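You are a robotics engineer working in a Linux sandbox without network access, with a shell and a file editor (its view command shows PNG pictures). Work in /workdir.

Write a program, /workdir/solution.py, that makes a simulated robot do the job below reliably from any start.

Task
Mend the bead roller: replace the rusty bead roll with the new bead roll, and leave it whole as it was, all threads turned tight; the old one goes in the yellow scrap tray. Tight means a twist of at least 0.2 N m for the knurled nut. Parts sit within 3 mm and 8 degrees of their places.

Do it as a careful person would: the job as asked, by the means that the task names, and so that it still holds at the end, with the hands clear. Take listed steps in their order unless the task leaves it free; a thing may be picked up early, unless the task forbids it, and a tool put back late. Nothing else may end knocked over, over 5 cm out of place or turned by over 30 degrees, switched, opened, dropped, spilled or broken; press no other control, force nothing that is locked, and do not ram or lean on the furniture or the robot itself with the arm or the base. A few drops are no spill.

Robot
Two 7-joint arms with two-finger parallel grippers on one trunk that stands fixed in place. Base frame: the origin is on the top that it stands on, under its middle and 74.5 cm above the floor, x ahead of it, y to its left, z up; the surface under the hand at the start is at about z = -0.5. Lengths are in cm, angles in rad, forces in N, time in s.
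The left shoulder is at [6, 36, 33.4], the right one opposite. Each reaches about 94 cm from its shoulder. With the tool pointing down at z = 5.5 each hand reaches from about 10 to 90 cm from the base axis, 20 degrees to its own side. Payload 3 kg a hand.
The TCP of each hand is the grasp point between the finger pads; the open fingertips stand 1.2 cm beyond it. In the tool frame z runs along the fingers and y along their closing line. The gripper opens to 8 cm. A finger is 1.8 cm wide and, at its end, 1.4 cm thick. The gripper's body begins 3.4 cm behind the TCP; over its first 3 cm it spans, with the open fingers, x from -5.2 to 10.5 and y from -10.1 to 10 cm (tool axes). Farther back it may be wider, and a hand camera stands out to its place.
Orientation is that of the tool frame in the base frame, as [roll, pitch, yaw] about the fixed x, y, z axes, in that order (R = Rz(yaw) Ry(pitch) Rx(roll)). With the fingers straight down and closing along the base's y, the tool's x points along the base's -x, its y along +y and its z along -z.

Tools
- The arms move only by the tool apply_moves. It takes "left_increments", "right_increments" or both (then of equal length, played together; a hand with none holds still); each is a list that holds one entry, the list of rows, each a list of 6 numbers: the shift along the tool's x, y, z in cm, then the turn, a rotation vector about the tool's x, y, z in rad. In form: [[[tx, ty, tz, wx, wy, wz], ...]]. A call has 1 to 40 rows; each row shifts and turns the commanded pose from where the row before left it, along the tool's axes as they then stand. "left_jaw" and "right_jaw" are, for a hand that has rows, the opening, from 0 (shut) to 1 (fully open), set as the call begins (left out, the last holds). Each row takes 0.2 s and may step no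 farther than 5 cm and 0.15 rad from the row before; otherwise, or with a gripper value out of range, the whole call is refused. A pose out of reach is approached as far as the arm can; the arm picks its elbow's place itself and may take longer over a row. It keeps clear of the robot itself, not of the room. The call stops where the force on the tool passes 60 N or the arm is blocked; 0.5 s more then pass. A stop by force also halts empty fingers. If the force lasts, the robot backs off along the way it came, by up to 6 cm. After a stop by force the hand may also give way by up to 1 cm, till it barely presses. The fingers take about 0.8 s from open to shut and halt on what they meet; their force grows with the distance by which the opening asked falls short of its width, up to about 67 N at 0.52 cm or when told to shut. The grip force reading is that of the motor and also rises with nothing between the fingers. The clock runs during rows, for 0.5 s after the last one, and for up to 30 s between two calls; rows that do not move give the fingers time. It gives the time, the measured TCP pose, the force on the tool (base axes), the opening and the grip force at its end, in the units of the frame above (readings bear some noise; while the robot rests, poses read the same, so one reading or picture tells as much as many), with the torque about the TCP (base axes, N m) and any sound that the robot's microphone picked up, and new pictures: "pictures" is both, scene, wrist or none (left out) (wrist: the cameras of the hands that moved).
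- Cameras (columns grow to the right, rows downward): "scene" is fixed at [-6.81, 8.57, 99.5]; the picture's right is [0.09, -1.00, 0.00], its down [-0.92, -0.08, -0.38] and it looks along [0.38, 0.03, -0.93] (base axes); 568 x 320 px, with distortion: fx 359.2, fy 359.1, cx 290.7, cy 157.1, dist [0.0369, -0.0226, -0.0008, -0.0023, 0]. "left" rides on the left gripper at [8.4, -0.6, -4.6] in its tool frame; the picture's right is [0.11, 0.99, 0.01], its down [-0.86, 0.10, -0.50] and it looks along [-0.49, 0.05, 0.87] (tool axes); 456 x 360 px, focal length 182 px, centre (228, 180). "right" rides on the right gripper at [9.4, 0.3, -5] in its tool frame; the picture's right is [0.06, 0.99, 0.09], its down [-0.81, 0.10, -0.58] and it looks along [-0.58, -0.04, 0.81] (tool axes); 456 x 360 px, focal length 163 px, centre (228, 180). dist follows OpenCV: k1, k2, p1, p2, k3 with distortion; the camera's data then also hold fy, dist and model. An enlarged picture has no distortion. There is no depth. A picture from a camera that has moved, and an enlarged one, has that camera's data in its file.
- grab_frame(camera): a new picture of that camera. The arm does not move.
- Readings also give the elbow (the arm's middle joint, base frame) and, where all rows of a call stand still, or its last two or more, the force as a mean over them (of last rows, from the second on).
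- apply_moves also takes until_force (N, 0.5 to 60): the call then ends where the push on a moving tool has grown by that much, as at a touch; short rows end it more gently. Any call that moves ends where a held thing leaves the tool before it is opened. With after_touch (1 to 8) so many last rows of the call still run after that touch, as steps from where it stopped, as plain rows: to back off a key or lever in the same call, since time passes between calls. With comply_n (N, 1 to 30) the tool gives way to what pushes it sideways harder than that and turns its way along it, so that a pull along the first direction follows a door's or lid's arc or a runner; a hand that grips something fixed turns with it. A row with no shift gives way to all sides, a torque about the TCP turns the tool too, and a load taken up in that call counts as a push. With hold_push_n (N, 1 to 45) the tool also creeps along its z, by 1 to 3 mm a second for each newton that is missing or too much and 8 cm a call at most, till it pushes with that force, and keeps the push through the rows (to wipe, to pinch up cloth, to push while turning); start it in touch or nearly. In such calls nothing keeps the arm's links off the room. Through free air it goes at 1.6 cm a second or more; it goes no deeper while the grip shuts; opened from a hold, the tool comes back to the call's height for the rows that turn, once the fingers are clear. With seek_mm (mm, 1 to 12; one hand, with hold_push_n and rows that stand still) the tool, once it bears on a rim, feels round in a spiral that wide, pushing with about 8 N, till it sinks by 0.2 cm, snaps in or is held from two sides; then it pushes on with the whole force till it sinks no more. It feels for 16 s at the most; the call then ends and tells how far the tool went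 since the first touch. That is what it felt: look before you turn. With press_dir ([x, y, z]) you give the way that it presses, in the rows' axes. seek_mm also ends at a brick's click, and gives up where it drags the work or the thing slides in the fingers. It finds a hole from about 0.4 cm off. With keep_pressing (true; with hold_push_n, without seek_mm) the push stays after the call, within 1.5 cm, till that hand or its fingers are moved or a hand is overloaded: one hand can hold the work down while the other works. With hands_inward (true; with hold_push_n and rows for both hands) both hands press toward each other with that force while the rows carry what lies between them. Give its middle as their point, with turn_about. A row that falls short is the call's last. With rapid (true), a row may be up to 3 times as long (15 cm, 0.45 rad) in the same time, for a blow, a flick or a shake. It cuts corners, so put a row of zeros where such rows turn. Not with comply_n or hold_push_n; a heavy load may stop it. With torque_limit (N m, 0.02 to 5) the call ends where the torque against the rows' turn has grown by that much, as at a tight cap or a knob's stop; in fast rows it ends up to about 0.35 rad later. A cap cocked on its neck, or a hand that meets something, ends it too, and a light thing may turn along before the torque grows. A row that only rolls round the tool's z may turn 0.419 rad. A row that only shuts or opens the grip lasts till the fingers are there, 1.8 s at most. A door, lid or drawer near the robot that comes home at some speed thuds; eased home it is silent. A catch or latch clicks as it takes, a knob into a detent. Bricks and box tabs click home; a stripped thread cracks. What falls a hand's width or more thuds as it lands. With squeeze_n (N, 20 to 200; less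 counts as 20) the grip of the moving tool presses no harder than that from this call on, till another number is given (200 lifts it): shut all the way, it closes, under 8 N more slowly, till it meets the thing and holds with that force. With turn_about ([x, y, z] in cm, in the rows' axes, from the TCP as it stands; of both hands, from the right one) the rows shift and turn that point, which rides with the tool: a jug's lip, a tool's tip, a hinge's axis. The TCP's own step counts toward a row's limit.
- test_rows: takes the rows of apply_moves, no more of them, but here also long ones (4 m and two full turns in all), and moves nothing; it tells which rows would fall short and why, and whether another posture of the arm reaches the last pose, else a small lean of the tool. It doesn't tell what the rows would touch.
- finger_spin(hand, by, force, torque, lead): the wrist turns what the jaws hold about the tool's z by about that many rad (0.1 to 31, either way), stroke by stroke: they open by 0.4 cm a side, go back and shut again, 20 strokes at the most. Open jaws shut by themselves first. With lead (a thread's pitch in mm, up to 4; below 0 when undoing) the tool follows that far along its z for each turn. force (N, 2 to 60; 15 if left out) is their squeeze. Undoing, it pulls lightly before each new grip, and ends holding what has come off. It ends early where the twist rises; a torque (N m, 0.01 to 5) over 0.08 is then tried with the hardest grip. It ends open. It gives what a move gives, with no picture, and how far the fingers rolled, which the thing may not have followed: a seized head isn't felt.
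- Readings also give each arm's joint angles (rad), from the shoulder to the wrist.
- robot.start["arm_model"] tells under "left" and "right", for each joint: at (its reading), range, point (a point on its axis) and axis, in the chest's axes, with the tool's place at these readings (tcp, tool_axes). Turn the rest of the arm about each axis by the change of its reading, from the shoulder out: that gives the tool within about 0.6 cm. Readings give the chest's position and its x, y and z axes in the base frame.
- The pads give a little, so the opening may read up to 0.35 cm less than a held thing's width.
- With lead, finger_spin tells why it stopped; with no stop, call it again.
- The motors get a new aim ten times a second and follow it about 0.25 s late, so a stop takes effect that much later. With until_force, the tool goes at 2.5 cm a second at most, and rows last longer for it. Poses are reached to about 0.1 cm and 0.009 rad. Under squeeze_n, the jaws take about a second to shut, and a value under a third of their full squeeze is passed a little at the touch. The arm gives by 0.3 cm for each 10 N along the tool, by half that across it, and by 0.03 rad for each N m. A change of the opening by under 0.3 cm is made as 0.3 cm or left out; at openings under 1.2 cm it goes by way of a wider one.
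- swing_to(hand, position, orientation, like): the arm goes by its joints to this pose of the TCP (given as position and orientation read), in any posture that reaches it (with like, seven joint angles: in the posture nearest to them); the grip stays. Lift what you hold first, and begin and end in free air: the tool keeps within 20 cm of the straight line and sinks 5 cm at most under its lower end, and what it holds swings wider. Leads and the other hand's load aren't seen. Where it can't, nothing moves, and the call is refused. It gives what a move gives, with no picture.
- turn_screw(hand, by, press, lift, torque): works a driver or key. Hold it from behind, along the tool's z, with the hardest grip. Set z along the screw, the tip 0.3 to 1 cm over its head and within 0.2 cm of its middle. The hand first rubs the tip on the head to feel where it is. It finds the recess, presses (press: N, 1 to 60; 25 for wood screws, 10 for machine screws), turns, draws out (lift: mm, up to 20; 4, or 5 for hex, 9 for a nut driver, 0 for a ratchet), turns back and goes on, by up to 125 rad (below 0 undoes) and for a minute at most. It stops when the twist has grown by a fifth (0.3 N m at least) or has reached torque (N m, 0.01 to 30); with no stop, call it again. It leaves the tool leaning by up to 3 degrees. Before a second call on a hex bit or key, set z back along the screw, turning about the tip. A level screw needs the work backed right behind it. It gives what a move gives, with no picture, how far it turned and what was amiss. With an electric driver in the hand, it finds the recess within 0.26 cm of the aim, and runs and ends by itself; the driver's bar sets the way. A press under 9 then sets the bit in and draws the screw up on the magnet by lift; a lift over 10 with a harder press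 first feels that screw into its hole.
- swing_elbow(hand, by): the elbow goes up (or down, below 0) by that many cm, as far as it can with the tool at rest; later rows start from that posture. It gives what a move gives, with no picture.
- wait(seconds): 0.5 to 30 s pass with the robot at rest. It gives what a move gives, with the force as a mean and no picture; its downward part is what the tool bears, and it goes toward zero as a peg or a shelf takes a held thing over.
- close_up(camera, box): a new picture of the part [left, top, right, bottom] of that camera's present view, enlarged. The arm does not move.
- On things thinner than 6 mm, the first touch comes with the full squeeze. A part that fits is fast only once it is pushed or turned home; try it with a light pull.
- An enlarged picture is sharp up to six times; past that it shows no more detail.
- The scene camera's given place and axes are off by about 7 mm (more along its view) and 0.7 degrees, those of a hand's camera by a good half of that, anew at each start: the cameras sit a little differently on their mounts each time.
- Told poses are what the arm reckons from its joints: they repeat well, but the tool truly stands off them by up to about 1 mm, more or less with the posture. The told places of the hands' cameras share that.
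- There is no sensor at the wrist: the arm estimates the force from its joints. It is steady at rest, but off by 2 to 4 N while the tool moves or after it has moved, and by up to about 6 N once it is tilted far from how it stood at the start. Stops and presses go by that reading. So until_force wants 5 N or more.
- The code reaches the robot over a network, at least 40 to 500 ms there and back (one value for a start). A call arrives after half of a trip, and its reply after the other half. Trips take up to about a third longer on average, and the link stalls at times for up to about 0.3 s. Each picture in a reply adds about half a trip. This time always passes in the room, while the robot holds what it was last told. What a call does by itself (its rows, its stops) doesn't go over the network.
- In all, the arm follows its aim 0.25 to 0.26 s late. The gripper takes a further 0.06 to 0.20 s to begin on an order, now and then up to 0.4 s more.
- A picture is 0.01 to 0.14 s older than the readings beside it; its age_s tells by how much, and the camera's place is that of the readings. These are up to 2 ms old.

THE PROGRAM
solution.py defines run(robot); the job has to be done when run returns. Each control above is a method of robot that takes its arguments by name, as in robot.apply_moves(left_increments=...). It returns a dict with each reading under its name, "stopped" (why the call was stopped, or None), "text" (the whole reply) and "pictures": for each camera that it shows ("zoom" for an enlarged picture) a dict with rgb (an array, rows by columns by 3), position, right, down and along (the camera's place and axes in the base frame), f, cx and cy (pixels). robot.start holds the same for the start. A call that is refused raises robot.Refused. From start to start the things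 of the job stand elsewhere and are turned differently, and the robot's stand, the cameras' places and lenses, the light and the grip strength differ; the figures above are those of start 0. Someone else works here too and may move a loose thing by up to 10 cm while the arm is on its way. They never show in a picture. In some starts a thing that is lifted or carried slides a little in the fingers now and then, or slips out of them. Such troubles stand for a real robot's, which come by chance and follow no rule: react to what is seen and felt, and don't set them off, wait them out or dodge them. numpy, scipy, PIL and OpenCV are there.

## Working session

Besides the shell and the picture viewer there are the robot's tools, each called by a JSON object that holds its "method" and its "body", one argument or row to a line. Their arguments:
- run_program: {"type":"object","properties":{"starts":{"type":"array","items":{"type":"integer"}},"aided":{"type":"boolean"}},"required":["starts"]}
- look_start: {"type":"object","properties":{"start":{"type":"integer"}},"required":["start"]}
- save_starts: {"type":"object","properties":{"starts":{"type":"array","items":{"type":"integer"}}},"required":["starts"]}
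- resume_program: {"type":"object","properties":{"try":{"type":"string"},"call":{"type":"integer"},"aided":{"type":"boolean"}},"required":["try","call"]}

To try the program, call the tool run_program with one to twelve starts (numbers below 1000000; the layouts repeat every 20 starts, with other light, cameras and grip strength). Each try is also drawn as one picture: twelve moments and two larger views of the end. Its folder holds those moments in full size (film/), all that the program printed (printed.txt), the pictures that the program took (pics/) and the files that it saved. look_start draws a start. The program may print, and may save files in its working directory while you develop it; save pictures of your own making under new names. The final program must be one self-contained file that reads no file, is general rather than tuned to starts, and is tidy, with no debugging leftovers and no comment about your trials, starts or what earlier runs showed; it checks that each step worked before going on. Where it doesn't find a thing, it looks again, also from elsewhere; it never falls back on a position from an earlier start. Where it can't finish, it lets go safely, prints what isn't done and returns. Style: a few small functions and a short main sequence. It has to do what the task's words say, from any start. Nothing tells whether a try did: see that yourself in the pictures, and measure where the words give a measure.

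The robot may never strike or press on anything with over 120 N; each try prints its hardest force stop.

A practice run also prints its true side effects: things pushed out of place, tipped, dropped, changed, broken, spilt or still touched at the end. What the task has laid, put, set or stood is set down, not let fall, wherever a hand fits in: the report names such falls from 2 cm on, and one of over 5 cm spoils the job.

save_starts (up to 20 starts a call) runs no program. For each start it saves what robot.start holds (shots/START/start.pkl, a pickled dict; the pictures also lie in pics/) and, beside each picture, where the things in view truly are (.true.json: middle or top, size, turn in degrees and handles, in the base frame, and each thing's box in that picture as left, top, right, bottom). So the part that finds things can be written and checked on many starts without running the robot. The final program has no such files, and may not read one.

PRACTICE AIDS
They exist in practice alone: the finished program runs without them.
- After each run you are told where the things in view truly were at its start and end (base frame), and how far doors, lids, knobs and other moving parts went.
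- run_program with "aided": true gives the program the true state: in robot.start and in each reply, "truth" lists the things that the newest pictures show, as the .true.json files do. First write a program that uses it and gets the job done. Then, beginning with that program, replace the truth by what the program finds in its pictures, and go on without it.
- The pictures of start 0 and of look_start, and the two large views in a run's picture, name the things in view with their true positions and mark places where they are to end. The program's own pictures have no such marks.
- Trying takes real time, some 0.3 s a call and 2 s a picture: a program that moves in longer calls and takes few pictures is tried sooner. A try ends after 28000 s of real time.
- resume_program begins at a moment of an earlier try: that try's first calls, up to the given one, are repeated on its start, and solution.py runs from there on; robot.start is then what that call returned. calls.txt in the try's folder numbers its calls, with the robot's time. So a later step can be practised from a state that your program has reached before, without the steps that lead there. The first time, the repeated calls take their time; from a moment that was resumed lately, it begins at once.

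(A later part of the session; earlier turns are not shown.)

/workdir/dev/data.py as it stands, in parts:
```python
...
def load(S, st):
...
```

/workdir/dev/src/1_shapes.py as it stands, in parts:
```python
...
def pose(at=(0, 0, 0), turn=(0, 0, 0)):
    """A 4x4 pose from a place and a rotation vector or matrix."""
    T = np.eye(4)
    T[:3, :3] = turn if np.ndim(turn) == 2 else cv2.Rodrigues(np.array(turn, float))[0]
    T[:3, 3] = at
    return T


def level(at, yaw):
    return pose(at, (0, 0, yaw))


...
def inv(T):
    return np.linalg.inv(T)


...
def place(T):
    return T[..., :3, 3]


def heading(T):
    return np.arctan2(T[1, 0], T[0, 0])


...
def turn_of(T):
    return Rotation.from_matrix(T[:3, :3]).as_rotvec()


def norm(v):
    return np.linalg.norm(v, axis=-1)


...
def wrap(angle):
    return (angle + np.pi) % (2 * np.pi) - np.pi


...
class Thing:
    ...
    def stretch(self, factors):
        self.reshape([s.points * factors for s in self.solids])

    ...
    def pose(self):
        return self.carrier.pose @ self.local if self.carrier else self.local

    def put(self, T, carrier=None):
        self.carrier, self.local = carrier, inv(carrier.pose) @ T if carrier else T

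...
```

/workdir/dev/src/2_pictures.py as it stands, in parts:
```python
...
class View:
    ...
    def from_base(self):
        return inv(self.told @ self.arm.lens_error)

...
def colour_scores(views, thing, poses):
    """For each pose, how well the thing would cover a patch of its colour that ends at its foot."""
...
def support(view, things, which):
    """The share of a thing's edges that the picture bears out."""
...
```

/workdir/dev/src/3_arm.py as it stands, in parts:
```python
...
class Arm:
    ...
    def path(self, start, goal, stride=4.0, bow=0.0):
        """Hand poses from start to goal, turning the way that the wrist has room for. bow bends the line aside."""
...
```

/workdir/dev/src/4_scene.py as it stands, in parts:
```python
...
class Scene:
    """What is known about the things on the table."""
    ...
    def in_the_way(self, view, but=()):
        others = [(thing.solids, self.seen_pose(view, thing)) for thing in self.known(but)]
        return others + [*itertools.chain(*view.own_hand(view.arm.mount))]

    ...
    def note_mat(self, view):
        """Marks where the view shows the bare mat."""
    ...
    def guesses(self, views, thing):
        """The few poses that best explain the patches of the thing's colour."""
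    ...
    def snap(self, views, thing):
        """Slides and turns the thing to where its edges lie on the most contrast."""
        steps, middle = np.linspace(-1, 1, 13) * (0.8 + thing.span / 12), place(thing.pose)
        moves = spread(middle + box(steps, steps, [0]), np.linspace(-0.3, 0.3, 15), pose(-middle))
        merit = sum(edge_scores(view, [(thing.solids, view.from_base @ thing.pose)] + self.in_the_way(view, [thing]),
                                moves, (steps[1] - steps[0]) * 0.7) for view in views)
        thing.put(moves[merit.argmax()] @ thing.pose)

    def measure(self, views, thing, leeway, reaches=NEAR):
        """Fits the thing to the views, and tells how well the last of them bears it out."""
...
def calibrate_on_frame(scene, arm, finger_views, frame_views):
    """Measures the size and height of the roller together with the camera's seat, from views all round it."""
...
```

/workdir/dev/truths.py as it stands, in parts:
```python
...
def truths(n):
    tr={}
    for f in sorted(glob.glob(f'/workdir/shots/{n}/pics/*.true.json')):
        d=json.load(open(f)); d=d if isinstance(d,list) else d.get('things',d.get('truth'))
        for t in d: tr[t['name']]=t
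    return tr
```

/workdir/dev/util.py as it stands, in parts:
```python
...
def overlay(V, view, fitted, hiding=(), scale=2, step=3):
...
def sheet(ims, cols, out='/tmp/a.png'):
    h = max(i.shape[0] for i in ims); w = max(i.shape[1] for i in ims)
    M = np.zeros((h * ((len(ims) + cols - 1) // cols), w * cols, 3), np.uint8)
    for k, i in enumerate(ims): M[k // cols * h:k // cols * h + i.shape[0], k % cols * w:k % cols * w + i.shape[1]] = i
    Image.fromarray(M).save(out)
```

```bash
cd /workdir && cat dev/src/4_scene.py dev/data.py dev/util.py dev/collect.py dev/edit.py; cat /tmp/t3.py /tmp/t4.py
```

```text
# ---------------------------------------------------------------- what is where

# How far a thing is likely to be off: shift (3), turn (3), size, and length against width.
UNKNOWN = (0.6, 0.6, 0.3, 0, 0.03, 0.08, 0, 0)
KNOWN = (0.2, 0.2, 0.06, 0.003, 0.003, 0.03, 0, 0)
LOOSE = (0.3, 0.3, 0.15, 0.01, 0.05, 0.05, 0, 0)
HELD = (0.25, 0.015, 0.25, 0.005, 0.08, 0.005, 0, 0)
WIDE, NEAR = (1, 0.8, 0.6, 0.45, 0.3, 0.2, 0.12, 0.08), (0.4, 0.3, 0.2, 0.12, 0.08)


def stretching(change):
    return 1 + change[6] + change[7] * np.array([1, -1, 0])


def spread(spots, yaws, T):
    """The pose T, turned by each of the yaws and shifted to each of the spots."""
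    poses = np.tile([level((0, 0, 0), yaw) @ T for yaw in yaws], (len(spots), 1, 1))
    poses[:, :3, 3] += np.repeat(spots, len(yaws), axis=0)
    return poses


class Scene:
    """What is known about the things on the table."""

    def __init__(self):
        self.frame = Thing("bead roller", "teal", FRAME + [p + (0, 0, 9.4) for p in BAR[:1]])
        self.tray = Thing("scrap tray", "brass", TRAY)
        self.rest = Thing("roll rest", "wood", REST)
        self.leaflet = Thing("leaflet", "grey", LEAFLET)
        self.things = [self.frame, self.tray, self.rest, self.leaflet]
        self.height = 0.0
        self.bare = np.zeros(len(TABLE), bool)

    def known(self, but=()):
        return [thing for thing in self.things if thing.local is not None and thing not in but]

    def in_the_way(self, view, but=()):
        others = [(thing.solids, self.seen_pose(view, thing)) for thing in self.known(but)]
        return others + [*itertools.chain(*view.own_hand(view.arm.mount))]

    @staticmethod
    def seen_pose(view, thing):
        return inv(view.arm.mount) @ thing.local if thing.carrier is view.arm else view.from_base @ thing.pose

    def floor(self, points):
        """The points, set down on the table or on a plate that stands there."""
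        points = points * (1, 1, 0) + (0, 0, self.height)
        for thing in {self.frame, self.tray, self.rest} & set(self.known()):
            plate = thing.solids[0]
            over = plate.distance(apply(inv(thing.pose), points) * (1, 1, 0)) < 0.01
            points[over, 2] = apply(thing.pose, plate.points)[:, 2].max()
        return points

    def clearance(self, points, but=()):
        return min(points[:, 2].min() - self.height + 0.6, *(thing.distance(points) for thing in self.known(but)))

    def note_mat(self, view):
        """Marks where the view shows the bare mat."""
        points = TABLE + (0, 0, self.height)
        bare, in_view = view.shows("mat", points)
        seen = apply(view.from_base, points)
        in_view &= (bare | ~hidden(seen, self.in_the_way(view), 0.7)) & (norm(seen) < 2 * view.told[2, 3])
        self.bare[in_view] = bare[in_view]
        self.room = cKDTree(TABLE[cv2.medianBlur(np.uint8(self.bare).reshape(len(AHEAD), -1), 5).ravel() == 0])
        wide = TABLE[self.room.query(TABLE)[0] > 2.5]
        self.table = Solid((wide[:, None] + box(2.5, 2.5, 99)).reshape(-1, 3))

    def guesses(self, views, thing):
        """The few poses that best explain the patches of the thing's colour."""
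        spots = self.floor(TABLE[(TABLE % (1 + thing.span // 14) == 0).all(axis=1)])
        spots = spots[self.table.distance(spots * (1, 1, 0)) < -0.6 * thing.corners[:, 1].max()]
        middles = spots + apply(thing.lies[0], thing.corners.mean(axis=0))
        spots = spots[np.any([view.shows(thing.colour, middles + shift)[0] for view in views
                              for shift in box(thing.span / 8, thing.span / 8, [0])], axis=0)]
        poses = np.vstack([spread(spots, np.arange(20) * np.pi / 10, lie) for lie in thing.lies])
        merit = colour_scores(views, thing, poses)
        for twin in self.known([thing]):
            merit[(twin.colour == thing.colour) & (norm(place(poses) - place(twin.pose)) < 2.5)] = 0
        for _ in range(4):
            if merit.max(initial=0) > 0.2:
                best = poses[merit.argmax()]
                merit[norm(place(poses) - place(best)) < 2.5] = 0
                yield best

    def snap(self, views, thing):
        """Slides and turns the thing to where its edges lie on the most contrast."""
        steps, middle = np.linspace(-1, 1, 13) * (0.8 + thing.span / 12), place(thing.pose)
        moves = spread(middle + box(steps, steps, [0]), np.linspace(-0.3, 0.3, 15), pose(-middle))
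        merit = sum(edge_scores(view, [(thing.solids, view.from_base @ thing.pose)] + self.in_the_way(view, [thing]),
                                moves, (steps[1] - steps[0]) * 0.7) for view in views)
        thing.put(moves[merit.argmax()] @ thing.pose)

    def measure(self, views, thing, leeway, reaches=NEAR):
        """Fits the thing to the views, and tells how well the last of them bears it out."""
        own_axes = inv(level(place(thing.pose), heading(thing.pose))) @ thing.pose
        pivot = thing.local if isinstance(thing.carrier, Arm) else own_axes
        fixed = {view: (self.seen_pose(view, thing) @ inv(pivot), self.in_the_way(view, [thing])) for view in views}

        def scene(change, view):
            T = fixed[view][0] @ pose(change[:3], change[3:6]) @ pivot @ np.diag([*stretching(change), 1])
            return [(thing.solids, T)], fixed[view][1]

        change = match(views, scene, leeway, reaches)
        share = support(views[-1], sum(scene(change, views[-1]), []), 0)
        thing.local = thing.local @ inv(pivot) @ pose(change[:3], change[3:6]) @ pivot
        if change[6]:
            thing.stretch(stretching(change))
        return share


def calibrate_on_fingers(arm, views):
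    """Finds how the camera truly sits on the hand, from where it sees the fingers."""
    mounts = np.array([view.told_mount for view in views])
    arm.told_mount = pose(place(mounts).mean(axis=0), Rotation.from_matrix(mounts[:, :3, :3]).mean().as_matrix())

    def scene_from(error):
        return lambda change, view: view.own_hand(arm.told_mount @ error @ pose(change[:3], change[3:]))

    def improved(error, leeway, reaches):
        change = match(views, scene_from(error), leeway, reaches)
        return error @ pose(change[:3], change[3:])

    def merit(error):
        return np.mean([support(view, sum(view.own_hand(arm.told_mount @ error), []), n)
                        for view in views for n in (0, 1)])

    steps = np.linspace(-0.9, 0.9, 5)
    tries = [improved(pose(at), (0.5, 0.5, 0.5, 0, 0, 0), (0.3, 0.25, 0.2, 0.1)) for at in box(steps, steps, [0])]
    arm.lens_error = improved(max(tries, key=merit), (0.5, 0.5, 0.5, 0.004, 0.004, 0.004), (0.15, 0.1, 0.06, 0.04))
    return merit(arm.lens_error)


def calibrate_on_frame(scene, arm, finger_views, frame_views):
    """Measures the size and height of the roller together with the camera's seat, from views all round it."""
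    frame = scene.frame

    def parts(change):
        return arm.lens_error @ pose(change[:3], change[3:6]), frame.pose @ level(change[6:9], change[9])

    def model(change, view):
        error, T = parts(change)
        fingers, hand = view.own_hand(arm.told_mount @ error)
        if view in finger_views:
            return fingers, hand
        sag = pose(change[11:].reshape(-1, 3)[frame_views.index(view)])
        return [(frame.solids, inv(sag @ view.told @ error) @ T @ np.diag([1 + change[10]] * 3 + [1]))], fingers + hand

    leeway = [0.1] * 3 + [0.004] * 3 + [0.5, 0.5, 0.5, 0.03, 0.02] + [0.02] * 3 * len(frame_views)
    change = match(finger_views + frame_views, model, leeway, NEAR + (0.05,))
    arm.lens_error, frame.local = parts(change)
    frame.stretch(1 + change[10])
import pickle, numpy as np, cv2, glob, types
STARTS=(1,2,3,6,7,9,10,11,15,16,17,18)
def module():
    S=types.ModuleType('S')
    for f in sorted(glob.glob('/workdir/dev/src/*.py')): exec(compile(open(f).read(),f,'exec'),S.__dict__)
    return S
def load(S, st):
    tr, out = pickle.load(open(f'/workdir/runs/012_start{st}/data.pkl','rb')); res=[]; arms={}
    for tag, hand, d in out:
        v = S.View.__new__(S.View); v.__dict__.update(d)
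        v.tone = np.sqrt(cv2.GaussianBlur(v.rgb.astype(np.float32), (0, 0), 0.7) + 4)
        if hand not in arms:
            a=arms[hand]=S.Arm.__new__(S.Arm); a.name=hand; a.told_mount=v.told_mount; a.lens_error=np.eye(4); a.load=None
        v.tag, v.arm = tag, arms[hand]
        res.append(v)
    return tr, res, arms
import json, glob, numpy as np, cv2
from PIL import Image
def loadpic(f):
    p = json.load(open(f[:-4] + '.json')); p['rgb'] = np.array(Image.open(f).convert('RGB')); return p
def overlay(V, view, fitted, hiding=(), scale=2, step=3):
    im = cv2.resize(view.rgb, None, fx=scale, fy=scale, interpolation=cv2.INTER_CUBIC)
    im = (255 * (im / 255.) ** 0.7).astype(np.uint8)
    for n, (_, T) in enumerate(fitted):
        pts, nr = V.edge_points(view, list(fitted) + list(hiding), n, step)
        if not len(pts): continue
        px = view.pixels(V.apply(T, pts)); g, w = V.nearest_edges(view, px, nr, 2)
        for p, ok in zip(px, (abs(g) < 0.9) & (w > 0.2)):
            q = np.round((p + .5) * scale - 1).astype(int)
            im[q[1]:q[1] + 2, q[0]:q[0] + 2] = (0, 255, 0) if ok else (255, 0, 0)
    return im
def sheet(ims, cols, out='/tmp/a.png'):
    h = max(i.shape[0] for i in ims); w = max(i.shape[1] for i in ims)
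    M = np.zeros((h * ((len(ims) + cols - 1) // cols), w * cols, 3), np.uint8)
    for k, i in enumerate(ims): M[k // cols * h:k // cols * h + i.shape[0], k % cols * w:k % cols * w + i.shape[1]] = i
    Image.fromarray(M).save(out)


def run(robot):
    import pickle
    L, R = Arm(robot, 'left'), Arm(robot, 'right')
    tr = {t['name']: t for t in robot.start['truth']}
    out = []
    def keep(tag, A, pts=None):
        v = A.look(pts); d = dict(v.__dict__); d.pop('tone'); d.pop('arm'); out.append((tag, A.name, d))
    def tb(name):
        t = tr[name]; return apply(level(t['centre'], np.radians(t['yaw'])), box(*np.array(t['size']) / 2))
    grab = robot.grab_frame
    class Rb:
        def __getattr__(s, k): return getattr(robot, k)
        def grab_frame(s, **k):
            r = robot.grab_frame(**k); tr.update({t['name']: t for t in r['truth']}); return r
    L.robot = R.robot = Rb()
    fing = lambda A: apply(A.pose, box(1, A.opening / 2 + 1.6, (-2, 1.2)))
    for A in (L, R):
        A.move(raised(A.pose, max(0, 35 - A.pose[2, 3])))
    R.move(pointing((42, -25, 33), np.pi, .3)); keep('survey', R); keep('fingers', R, fing(R)); keep('tray', R, tb('scrap tray')); keep('frame', R, tb('bead roller frame'))
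    L.move(pointing((38, 28, 33), np.pi, .3)); keep('survey', L); keep('fingers', L, fing(L)); keep('roll', L, tb('roll rest')); keep('frame', L, tb('bead roller frame'))
    L.move(pointing((38, 50, 33), np.pi, .3), opening=3); keep('survey', L); keep('fingers', L, fing(L)); keep('roll', L, tb('roll rest'))
    R.move(pointing((36, 2, 33), np.pi, .3), opening=3); keep('survey', R); keep('fingers', R, fing(R)); keep('frame', R, tb('bead roller frame'))
    fr = tr['bead roller frame']
    F = level((*fr['centre'][:2], fr['foot_top_z'][0]), np.radians(fr['yaw']))
    at = apply(F, (0, 0, 18)); h0 = -R.twist(pointing(at, 0))
    for a, d in ((0, 0), (2, 0), (-2, 0), (0, -8)):
        R.move(pointing(at, h0 + a) @ pose((d, 0, 0)), opening=5); keep('near', R, tb('bead roller frame'))
    pickle.dump((tr, out), open('data.pkl', 'wb'))
def sub(p,a,b,c):
    p='/workdir/dev/src/'+p; s=open(p).read(); i=s.index(a); j=s.index(b,i) if b else len(s); open(p,'w').write(s[:i]+c+s[j:])
def rep(p,a,c):
    p='/workdir/dev/src/'+p; s=open(p).read(); assert s.count(a)==1,(a,s.count(a)); open(p,'w').write(s.replace(a,c))
import sys; sys.path.insert(0,'/workdir/dev')
import data,time,pickle; from util import *
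S=data.module(); globals().update({k:v for k,v in S.__dict__.items() if k[0]!='_'})
np.set_printoptions(precision=3,suppress=True,linewidth=200)
cal={}
for st in data.STARTS:
    tr,vs,arms=data.load(S,st); t=time.time(); o=[]
    for n,a in arms.items():
        m=calibrate_on_fingers(a,[v for v in vs if v.arm is a and v.tag=='fingers']); cal[st,n]=(a.told_mount,a.lens_error)
        o+=[n[0],round(m,2),place(a.lens_error),turn_of(a.lens_error)]
    print(st,*o,round(time.time()-t,1))
pickle.dump(cal,open('/tmp/cal.pkl','wb'))
exec(open('/tmp/t3.py').read().split('cal={}')[0])
np.set_printoptions(precision=1)
cal=pickle.load(open('/tmp/cal.pkl','rb'))
ims=[]
for st in data.STARTS:
    tr,vs,arms=data.load(S,st); t=time.time()
    for n,a in arms.items(): a.told_mount,a.lens_error=cal[st,n]
    sc=Scene(); sv=[v for v in vs if v.tag=='survey']; new=make_parts(.96)[-1]; sc.things.append(new); o=[]
    for v in sv: sc.note_mat(v)
    ims.append(cv2.resize(np.uint8(sc.bare*150+100*(sc.table.distance(TABLE)<0)).reshape(70,-1,1).repeat(3,2),None,fx=3,fy=3,interpolation=0))
    for th,nm in ((sc.frame,'bead roller frame'),(sc.leaflet,'bead roller leaflet'),(sc.tray,'scrap tray'),(sc.rest,'roll rest'),(new,'new bead roll')):
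        err=lambda T:'%.1f/%d'%(norm(place(T)[:2]-tr[nm]['centre'][:2]),abs(np.degrees(wrap(2*(heading(T)-np.radians(tr[nm]['yaw'])))/2)))
        gs=list(sc.guesses(sv,th))
        th.put(gs[0]); e0=err(gs[0])
        order=sorted(sv,key=lambda v:colour_scores([v],th,gs[0][None])[0]); sc.snap(order,th)
        sh=sc.measure(order,th,UNKNOWN[:6]+((.05,0) if th in(sc.frame,sc.rest) else (.05,.05) if th is sc.tray else (0,0)),WIDE)
        o+=['|',nm.split()[-1],e0,err(th.pose),'%.2f'%sh]
    print(st,*o,round(time.time()-t,1))
sheet(ims,4)
```

View /workdir/start0/pics/000_scene.png

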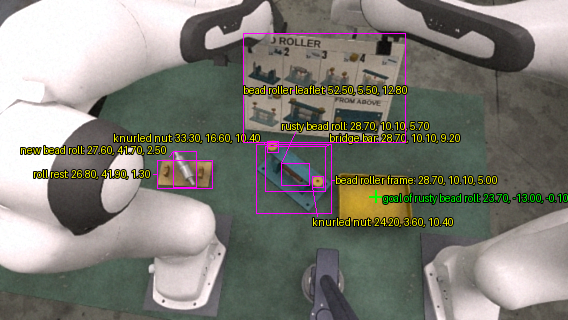

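```bash
cd /workdir && ls runs/012_start1 runs/012_start1/* | head -70; cat runs/012_start1/calls.txt | head -40; cat dev/truths.py dev/mont.py; python3 -c "
import sys; sys.path.insert(0,'dev')
from truths import truths
t=truths(0)
for k in (t.items() if isinstance(t,dict) else t): print(k)
"; nproc; free -g
```

```text
runs/012_start1/calls.txt
runs/012_start1/data.pkl
runs/012_start1/film.png
runs/012_start1/printed.txt
runs/012_start1/solution.py

runs/012_start1:
calls.txt
data.pkl
film
film.png
pics
printed.txt
solution.py

runs/012_start1/film:
00_0s.png
01_0s.png
02_6s.png
03_6s.png
04_11s.png
05_11s.png
06_19s.png
07_19s.png
08_26s.png
09_26s.png
10_30s.png
11_30s.png

runs/012_start1/pics:
000_left.json
000_left.png
000_right.json
000_right.png
000_scene.json
000_scene.png
004_right.json
004_right.png
005_zoom.json
005_zoom.png
006_zoom.json
006_zoom.png
007_zoom.json
007_zoom.png
010_left.json
010_left.png
011_zoom.json
011_zoom.png
012_zoom.json
012_zoom.png
013_zoom.json
013_zoom.png
015_left.json
015_left.png
016_zoom.json
016_zoom.png
017_zoom.json
017_zoom.png
020_right.json
020_right.png
021_zoom.json
021_zoom.png
022_zoom.json
022_zoom.png
024_zoom.json
024_zoom.png
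027_zoom.json
027_zoom.png
030_zoom.json
030_zoom.png
1 1.0 s apply_moves
2 1.8 s apply_moves
3 3.8 s apply_moves
4 3.9 s grab_frame
5 4.2 s close_up
6 4.4 s close_up
7 4.6 s close_up
8 5.9 s apply_moves
9 6.0 s grab_frame
10 6.2 s close_up
11 6.3 s close_up
12 6.5 s close_up
13 8.6 s apply_moves
14 8.8 s grab_frame
15 8.9 s close_up
16 9.1 s close_up
17 11.2 s apply_moves
18 11.3 s grab_frame
19 11.5 s close_up
20 11.7 s close_up
21 15.7 s apply_moves
22 15.8 s close_up
23 19.3 s apply_moves
24 19.4 s close_up
25 25.8 s apply_moves
26 25.9 s close_up
27 29.4 s apply_moves
28 29.5 s close_up
import json,glob,numpy as np
def truths(n):
    tr={}
    for f in sorted(glob.glob(f'/workdir/shots/{n}/pics/*.true.json')):
        d=json.load(open(f)); d=d if isinstance(d,list) else d.get('things',d.get('truth'))
        for t in d: tr[t['name']]=t
    return tr
import sys,glob,numpy as np
from PIL import Image, ImageDraw
out,cols,scale=sys.argv[1],int(sys.argv[2]),float(sys.argv[3])
fs=sys.argv[4:]
ims=[Image.open(f).convert('RGB') for f in fs]
ims=[i.resize((int(i.width*scale),int(i.height*scale)),Image.LANCZOS) for i in ims]
w=max(i.width for i in ims);h=max(i.height for i in ims)
M=Image.new('RGB',(w*cols,h*((len(ims)+cols-1)//cols)))
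for k,(i,f) in enumerate(zip(ims,fs)):
    ImageDraw.Draw(i).text((2,2),'/'.join(f.split('/')[-3:]),fill=(255,0,255))
    M.paste(i,(w*(k%cols),h*(k//cols)))
M.save(out)
('bead roller frame', {'name': 'bead roller frame', 'centre': [28.7, 10.1, 5.0], 'size': [19.7, 10.8, 10.9], 'yaw': -125.0, 'tilt': 0, 'foot_top_z': [-0.5, 10.4], 'box': [256, 144, 331, 213]})
('new bead roll', {'name': 'new bead roll', 'centre': [27.6, 41.7, 2.5], 'size': [11.8, 3.6, 3.6], 'yaw': 37.0, 'tilt': 12, 'foot_top_z': [0.0, 5.0], 'box': [173, 151, 196, 187]})
('bridge bar', {'name': 'bridge bar', 'centre': [28.7, 10.1, 9.2], 'size': [18.9, 3.0, 0.8], 'yaw': -125.0, 'tilt': 0, 'foot_top_z': [8.8, 9.6], 'box': [265, 146, 325, 191]})
('bearing keeper', {'name': 'bearing keeper', 'centre': [31.6, 14.1, 7.6], 'size': [2.1, 2.8, 2.4], 'yaw': -125.0, 'tilt': 0, 'foot_top_z': [6.4, 8.8]})
('knurled nut', {'name': 'knurled nut', 'centre': [24.2, 3.6, 10.4], 'size': [3.0, 2.8, 1.4], 'yaw': -163.0, 'tilt': 0, 'foot_top_z': [9.7, 11.1], 'box': [312, 176, 323, 187]})
('rusty bead roll', {'name': 'rusty bead roll', 'centre': [28.7, 10.1, 5.7], 'size': [11.8, 3.6, 3.6], 'yaw': -125.0, 'tilt': 0, 'foot_top_z': [3.9, 7.6], 'box': [281, 163, 309, 185]})
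('yellow scrap tray', {'name': 'yellow scrap tray', 'top': [23.7, -13.0, -0.1], 'size': [18.6, 12.5], 'yaw': -87.0})
('bead roller leaflet', {'name': 'bead roller leaflet', 'centre': [52.5, 5.5, 12.8], 'size': [42.0, 19.3, 26.5], 'yaw': -91.0, 'tilt': 0, 'foot_top_z': [-0.5, 26.1], 'box': [243, 33, 405, 142]})
('roll rest', {'name': 'roll rest', 'centre': [26.8, 41.9, 1.3], 'size': [14.8, 7.9, 3.5], 'yaw': -88.0, 'tilt': 0, 'foot_top_z': [-0.5, 3.1], 'box': [157, 160, 212, 188]})
2
               total        used        free      shared  buff/cache   available
Mem:               3           0           3           0           0           3
Swap:              0           0           0
```

```bash
cd /workdir && python3 dev/mont.py /tmp/a.png 4 0.8 runs/012_start10/pics/{004_right,010_left,015_left,020_right,023_zoom,024_zoom,027_zoom,030_zoom}.png 2>/dev/null || ls runs/012_start10/pics; cat runs/012_start10/printed.txt; ls runs/005_start0/pics | head -50
```

```text
000_left.json
000_left.png
000_right.json
000_right.png
000_scene.json
000_scene.png
004_right.json
004_right.png
005_zoom.json
005_zoom.png
006_zoom.json
006_zoom.png
007_zoom.json
007_zoom.png
010_left.json
010_left.png
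011_zoom.json
011_zoom.png
012_zoom.json
012_zoom.png
013_zoom.json
013_zoom.png
015_left.json
015_left.png
016_zoom.json
016_zoom.png
017_zoom.json
017_zoom.png
020_right.json
020_right.png
021_zoom.json
021_zoom.png
022_zoom.json
022_zoom.png
024_zoom.json
024_zoom.png
027_zoom.json
027_zoom.png
030_zoom.json
030_zoom.png
032_zoom.json
032_zoom.png
086_zoom.json
086_zoom.png
092_right.json
092_right.png
093_right.json
093_right.png
094_zoom.json
094_zoom.png
095_right.json
095_right.png
096_right.json
096_right.png
097_zoom.json
097_zoom.png
104_right.json
104_right.png
107_right.json
107_right.png
108_zoom.json
108_zoom.png
110_right.json
110_right.png
111_zoom.json
111_zoom.png
113_right.json
113_right.png
114_zoom.json
114_zoom.png
116_right.json
116_right.png
117_zoom.json
117_zoom.png
122_right.json
122_right.png
123_zoom.json
123_zoom.png
126_right.json
126_right.png
127_zoom.json
127_zoom.png
133_right.json
133_right.png
134_zoom.json
134_zoom.png
141_right.json
141_right.png
142_zoom.json
142_zoom.png
145_right.json
145_right.png
```

```bash
cd /workdir && python3 dev/mont.py /tmp/a.png 4 0.8 runs/012_start10/pics/{004_right,010_left,015_left,020_right,024_zoom,027_zoom,030_zoom,032_zoom}.png; python3 dev/mont.py /tmp/b.png 5 0.7 $(ls runs/005_start0/pics/*_right.png | head -20)
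```

```text
(no output)
```

View /tmp/a.png

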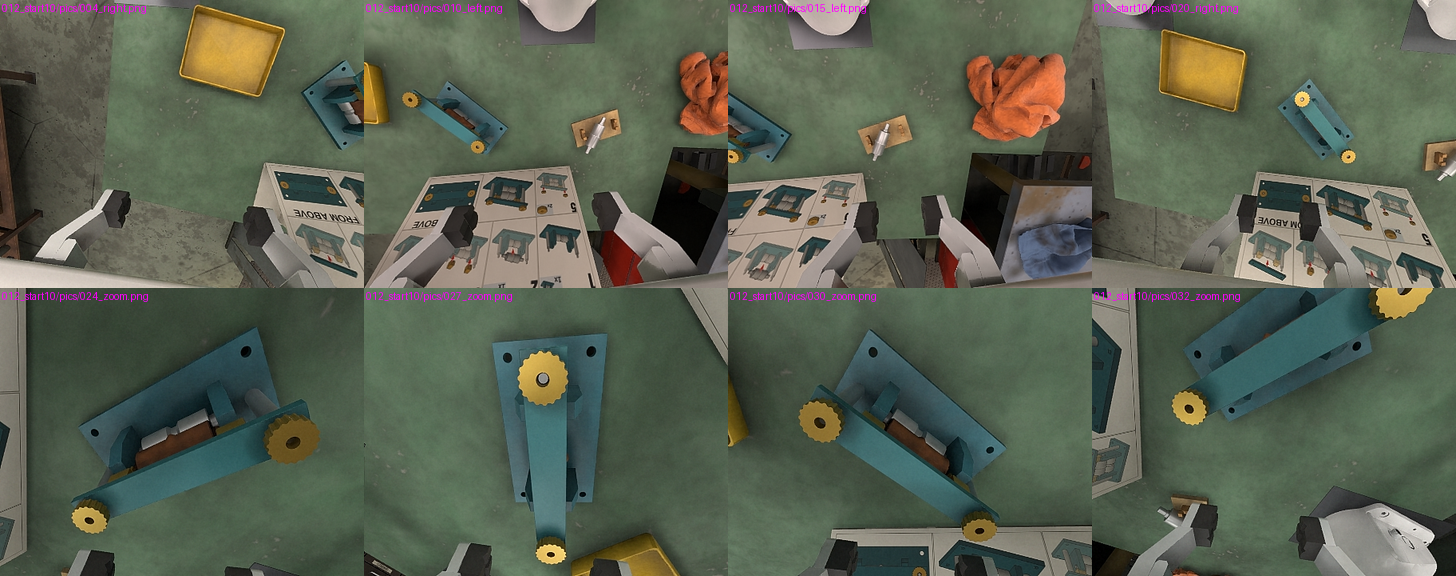

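View /tmp/b.png

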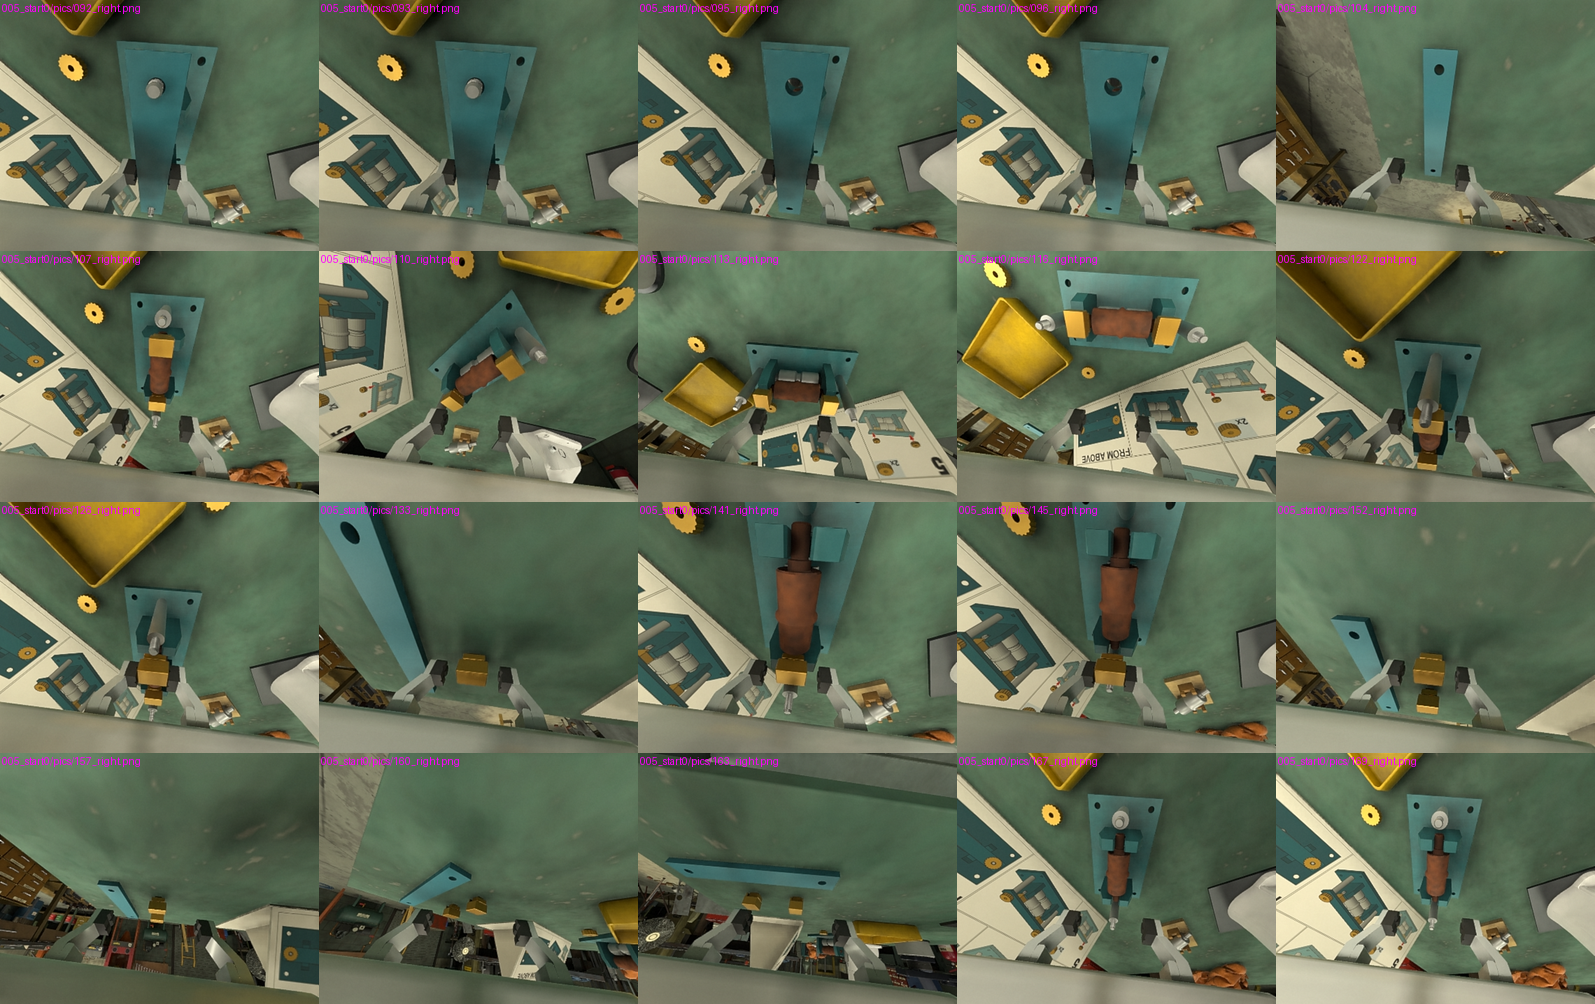

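```bash
cd /workdir && ls /tmp/cal.pkl && cat > /tmp/t5.py <<'EOF'
exec(open('/tmp/t3.py').read().split('cal={}')[0])
np.set_printoptions(precision=3)
cal=pickle.load(open('/tmp/cal.pkl','rb'))
ims=[]
for st in data.STARTS:
    tr,vs,arms=data.load(S,st); t=time.time()
    for n,a in arms.items(): a.told_mount,a.lens_error=cal[st,n]
    sc=Scene(); R=arms['right']; fr=tr['bead roller frame']
    sc.frame.stretch(.96)
    F=level((*fr['centre'][:2], fr['foot_top_z'][0]), np.radians(fr['yaw']))
    sc.frame.put(F@level((.2,.2,.2),.02))
    near=[v for v in vs if v.tag=='near']; fv=[v for v in vs if v.arm is R and v.tag=='fingers']
    sc.measure(near,sc.frame,UNKNOWN[:3]+(0,0,.05,.03,0),WIDE)
    e0=R.lens_error
    calibrate_on_frame(sc,R,fv,near)
    d=inv(e0)@R.lens_error
    sup=[support(v,[(sc.frame.solids,v.from_base@sc.frame.pose)]+sc.in_the_way(v,[sc.frame]),0) for v in near]
    print(st,'s %.4f true %.4f %.4f'%(sc.frame.span/20,fr['size'][0]/20,tr['bridge bar']['size'][0]/19.2),place(sc.frame.pose)-place(F),'%.1f'%np.degrees(wrap(heading(sc.frame.pose)-heading(F))),place(d),turn_of(d),np.round(sup,2),round(time.time()-t,1))
    if st in (1,10): ims+=[overlay(S,v,[(sc.frame.solids,v.from_base@sc.frame.pose)],sc.in_the_way(v,[sc.frame]),1) for v in near]
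sheet(ims,4)
EOF
python3 /tmp/t5.py
```

```text
/tmp/cal.pkl
1 s 0.9971 true 1.0000 1.0000 [ 0.014 -0.033 -0.149] 0.5 [-0.007  0.017 -0.009] [ 0.002  0.    -0.001] [0.73 0.88 0.76 0.82] 0.5
2 s 0.9501 true 0.9550 0.9531 [ 0.07  -0.067 -0.163] 0.3 [-0.009 -0.028  0.016] [-0.003 -0.001 -0.002] [0.8  0.72 0.69 0.91] 0.6
3 s 0.9750 true 0.9800 0.9792 [-0.001 -0.085 -0.162] 0.3 [ 0.027 -0.026  0.011] [-0.003 -0.003  0.001] [0.84 0.79 0.83 0.87] 0.6
6 s 0.9558 true 0.9650 0.9635 [-0.006  0.132  0.059] 0.7 [-0.005  0.003 -0.004] [0.    0.001 0.   ] [0.85 0.76 0.81 0.88] 0.6
7 s 0.9430 true 0.9500 0.9479 [-0.065  0.006 -0.005] 0.1 [ 0.014  0.007 -0.009] [ 0.001 -0.001  0.   ] [0.91 0.79 0.8  0.94] 0.6
9 s 0.9837 true 0.9950 0.9948 [ 0.013 -0.026  0.033] 0.3 [ 0.014 -0.005 -0.003] [-0.    -0.002  0.   ] [0.88 0.78 0.78 0.92] 0.6
10 s 0.9209 true 0.9250 0.9271 [-0.03  -0.118 -0.07 ] -0.4 [ 0.03  -0.011  0.011] [-0.001 -0.002  0.002] [0.75 0.89 0.82 0.85] 0.6
11 s 0.9476 true 0.9500 0.9531 [-0.046 -0.036 -0.02 ] -0.4 [ 0.001 -0.043  0.029] [-0.006  0.001  0.001] [0.84 0.77 0.8  0.78] 0.6
15 s 0.9954 true 1.0000 1.0000 [ 0.031  0.005 -0.149] 0.4 [-0.011 -0.031  0.02 ] [-0.004  0.001 -0.   ] [0.8  0.84 0.78 0.9 ] 0.5
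16 s 0.9436 true 0.9500 0.9479 [-0.039  0.013 -0.138] 0.3 [-0.013 -0.035  0.021] [-0.004  0.001 -0.001] [0.77 0.81 0.88 0.87] 0.6
17 s 0.9557 true 0.9600 0.9583 [ 0.062  0.011 -0.107] 0.5 [-0.004 -0.044  0.018] [-0.005  0.001  0.001] [0.79 0.84 0.83 0.78] 0.6
18 s 0.9520 true 0.9500 0.9479 [-0.038  0.02  -0.26 ] 0.4 [ 0.011 -0.026  0.035] [-0.004  0.     0.001] [0.72 0.8  0.81 0.73] 0.6
```

View /tmp/a.png

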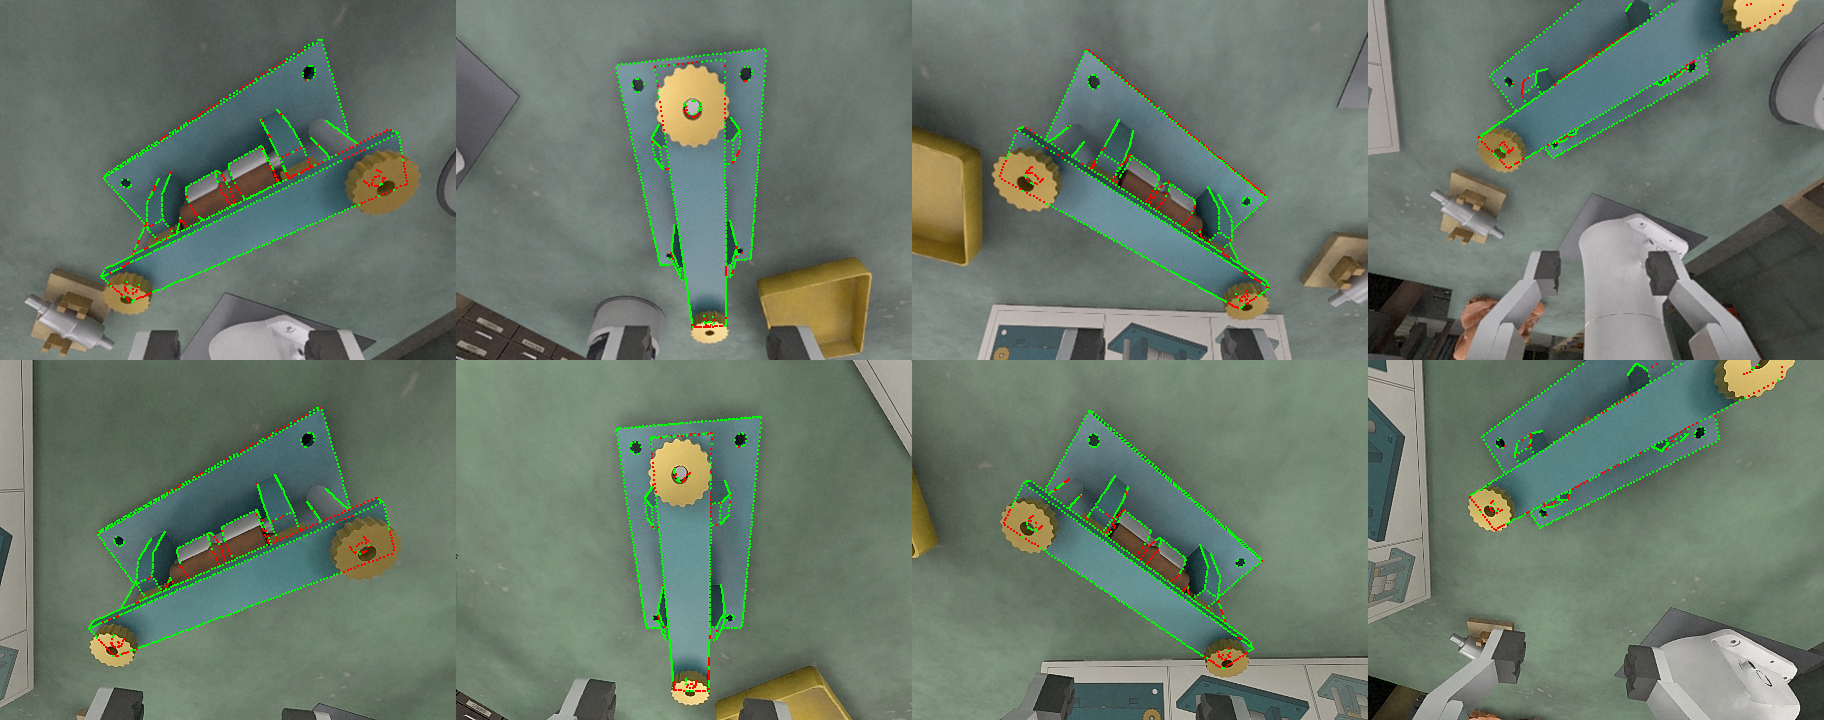

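```bash
cd /workdir && cat > /tmp/t6.py <<'EOF'
exec(open('/tmp/t3.py').read().split('cal={}')[0])
np.set_printoptions(precision=1)
cal=pickle.load(open('/tmp/cal.pkl','rb'))
ims=[]
for st in data.STARTS:
    tr,vs,arms=data.load(S,st); t=time.time()
    for n,a in arms.items(): a.told_mount,a.lens_error=cal[st,n]
    sc=Scene(); sv=[v for v in vs if v.tag=='survey']; o=[]
    for v in sv: sc.note_mat(v)
    th,nm=sc.leaflet,'bead roller leaflet'
    err=lambda T:'%.1f/%d'%(norm(place(T)[:2]-tr[nm]['centre'][:2]),abs(np.degrees(wrap((heading(T)-np.radians(tr[nm]['yaw']))))))
    res=[]
    for g in list(sc.guesses(sv,th)):
        th.put(g); e0=err(g)
        order=sorted(sv,key=lambda v:colour_scores([v],th,g[None])[0]); sc.snap(order,th)
        sh=sc.measure(order,th,(2,2,.1,0,0,.1,0,0),(3,2)+WIDE)
        c=colour_scores(sv,th,th.pose[None])[0]
        o+=['|',e0,'%.2f'%colour_scores(sv,th,g[None])[0],err(th.pose),'%.2f %.2f'%(sh,c)]; res.append((sh*c,th.pose))
    T=level((*tr[nm]['centre'][:2],0),np.radians(tr[nm]['yaw']))
    print(st,'true %.2f'%colour_scores(sv,th,T[None])[0],*o,round(time.time()-t,1))
    if st in (10,17,18): ims+=[overlay(S,v,[(th.solids,v.from_base@T)],sc.in_the_way(v,[th]),1) for v in sv]
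sheet(ims,4)
EOF
python3 /tmp/t6.py
```

```text
1 true 0.70 | 1.4/1 0.69 2.2/0 0.53 0.25 | 2.6/1 0.64 0.2/0 0.75 0.70 | 14.6/1 0.60 15.2/0 0.41 0.57 | 6.6/1 0.58 0.2/0 0.64 0.70 1.0
2 true 0.52 | 0.6/175 0.55 0.1/179 0.54 0.61 | 4.4/4 0.52 0.1/0 0.79 0.54 | 7.6/4 0.48 5.4/0 0.47 0.53 | 12.1/157 0.48 12.5/165 0.17 0.38 1.0
3 true 0.52 | 7.9/178 0.56 4.6/179 0.59 0.47 | 8.1/178 0.49 3.5/179 0.48 0.42 | 0.7/1 0.49 0.4/0 0.82 0.46 | 12.1/178 0.49 14.7/179 0.60 0.40 0.9
6 true 0.54 | 6.6/22 0.54 1.0/4 0.47 0.53 | 3.5/157 0.49 1.2/175 0.53 0.52 | 10.9/157 0.49 12.5/165 0.52 0.32 | 2.8/31 0.48 4.8/12 0.39 0.30 0.9
7 true 0.65 | 1.1/12 0.64 0.1/0 0.69 0.65 | 4.0/5 0.56 0.1/0 0.60 0.65 | 4.3/173 0.56 0.1/179 0.51 0.63 | 12.2/5 0.54 9.1/0 0.50 0.50 1.0
9 true 0.47 | 5.2/0 0.63 0.2/0 0.83 0.40 | 13.9/35 0.52 13.8/36 0.19 0.29 | 11.2/179 0.50 7.6/173 0.30 0.25 | 7.6/18 0.47 6.9/14 0.52 0.44 0.9
10 true 0.26 | 7.3/36 0.52 11.3/19 0.43 0.21 | 15.5/54 0.46 10.9/46 0.33 0.34 | 19.9/180 0.45 17.4/164 0.64 0.23 | 19.2/36 0.45 17.1/20 0.40 0.23 0.9
11 true 0.49 | 6.4/158 0.54 1.0/175 0.47 0.44 | 8.6/147 0.53 5.5/145 0.21 0.34 | 8.3/2 0.50 2.4/1 0.30 0.23 | 11.6/2 0.50 5.7/1 0.35 0.49 0.9
15 true 0.57 | 4.5/18 0.59 0.4/0 0.66 0.55 | 1.2/180 0.58 0.2/179 0.72 0.57 | 9.2/162 0.50 4.5/179 0.47 0.46 | 17.2/18 0.49 15.4/0 0.43 0.46 1.0
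16 true 0.59 | 2.8/10 0.56 0.1/0 0.65 0.59 | 1.5/172 0.53 0.3/179 0.68 0.64 | 15.4/172 0.51 11.6/179 0.46 0.46 | 16.9/172 0.51 14.1/179 0.45 0.41 1.0
17 true 0.56 | 11.4/29 0.54 15.5/11 0.35 0.45 | 5.2/155 0.52 1.3/174 0.36 0.44 | 8.1/6 0.52 2.4/0 0.53 0.25 | 15.2/11 0.51 15.1/0 0.47 0.48 0.9
18 true 0.33 | 12.4/71 0.48 12.5/56 0.37 0.29 | 16.4/53 0.45 14.8/37 0.35 0.30 | 17.1/17 0.44 14.1/0 0.66 0.37 | 8.4/163 0.44 3.8/179 0.64 0.34 0.9
```

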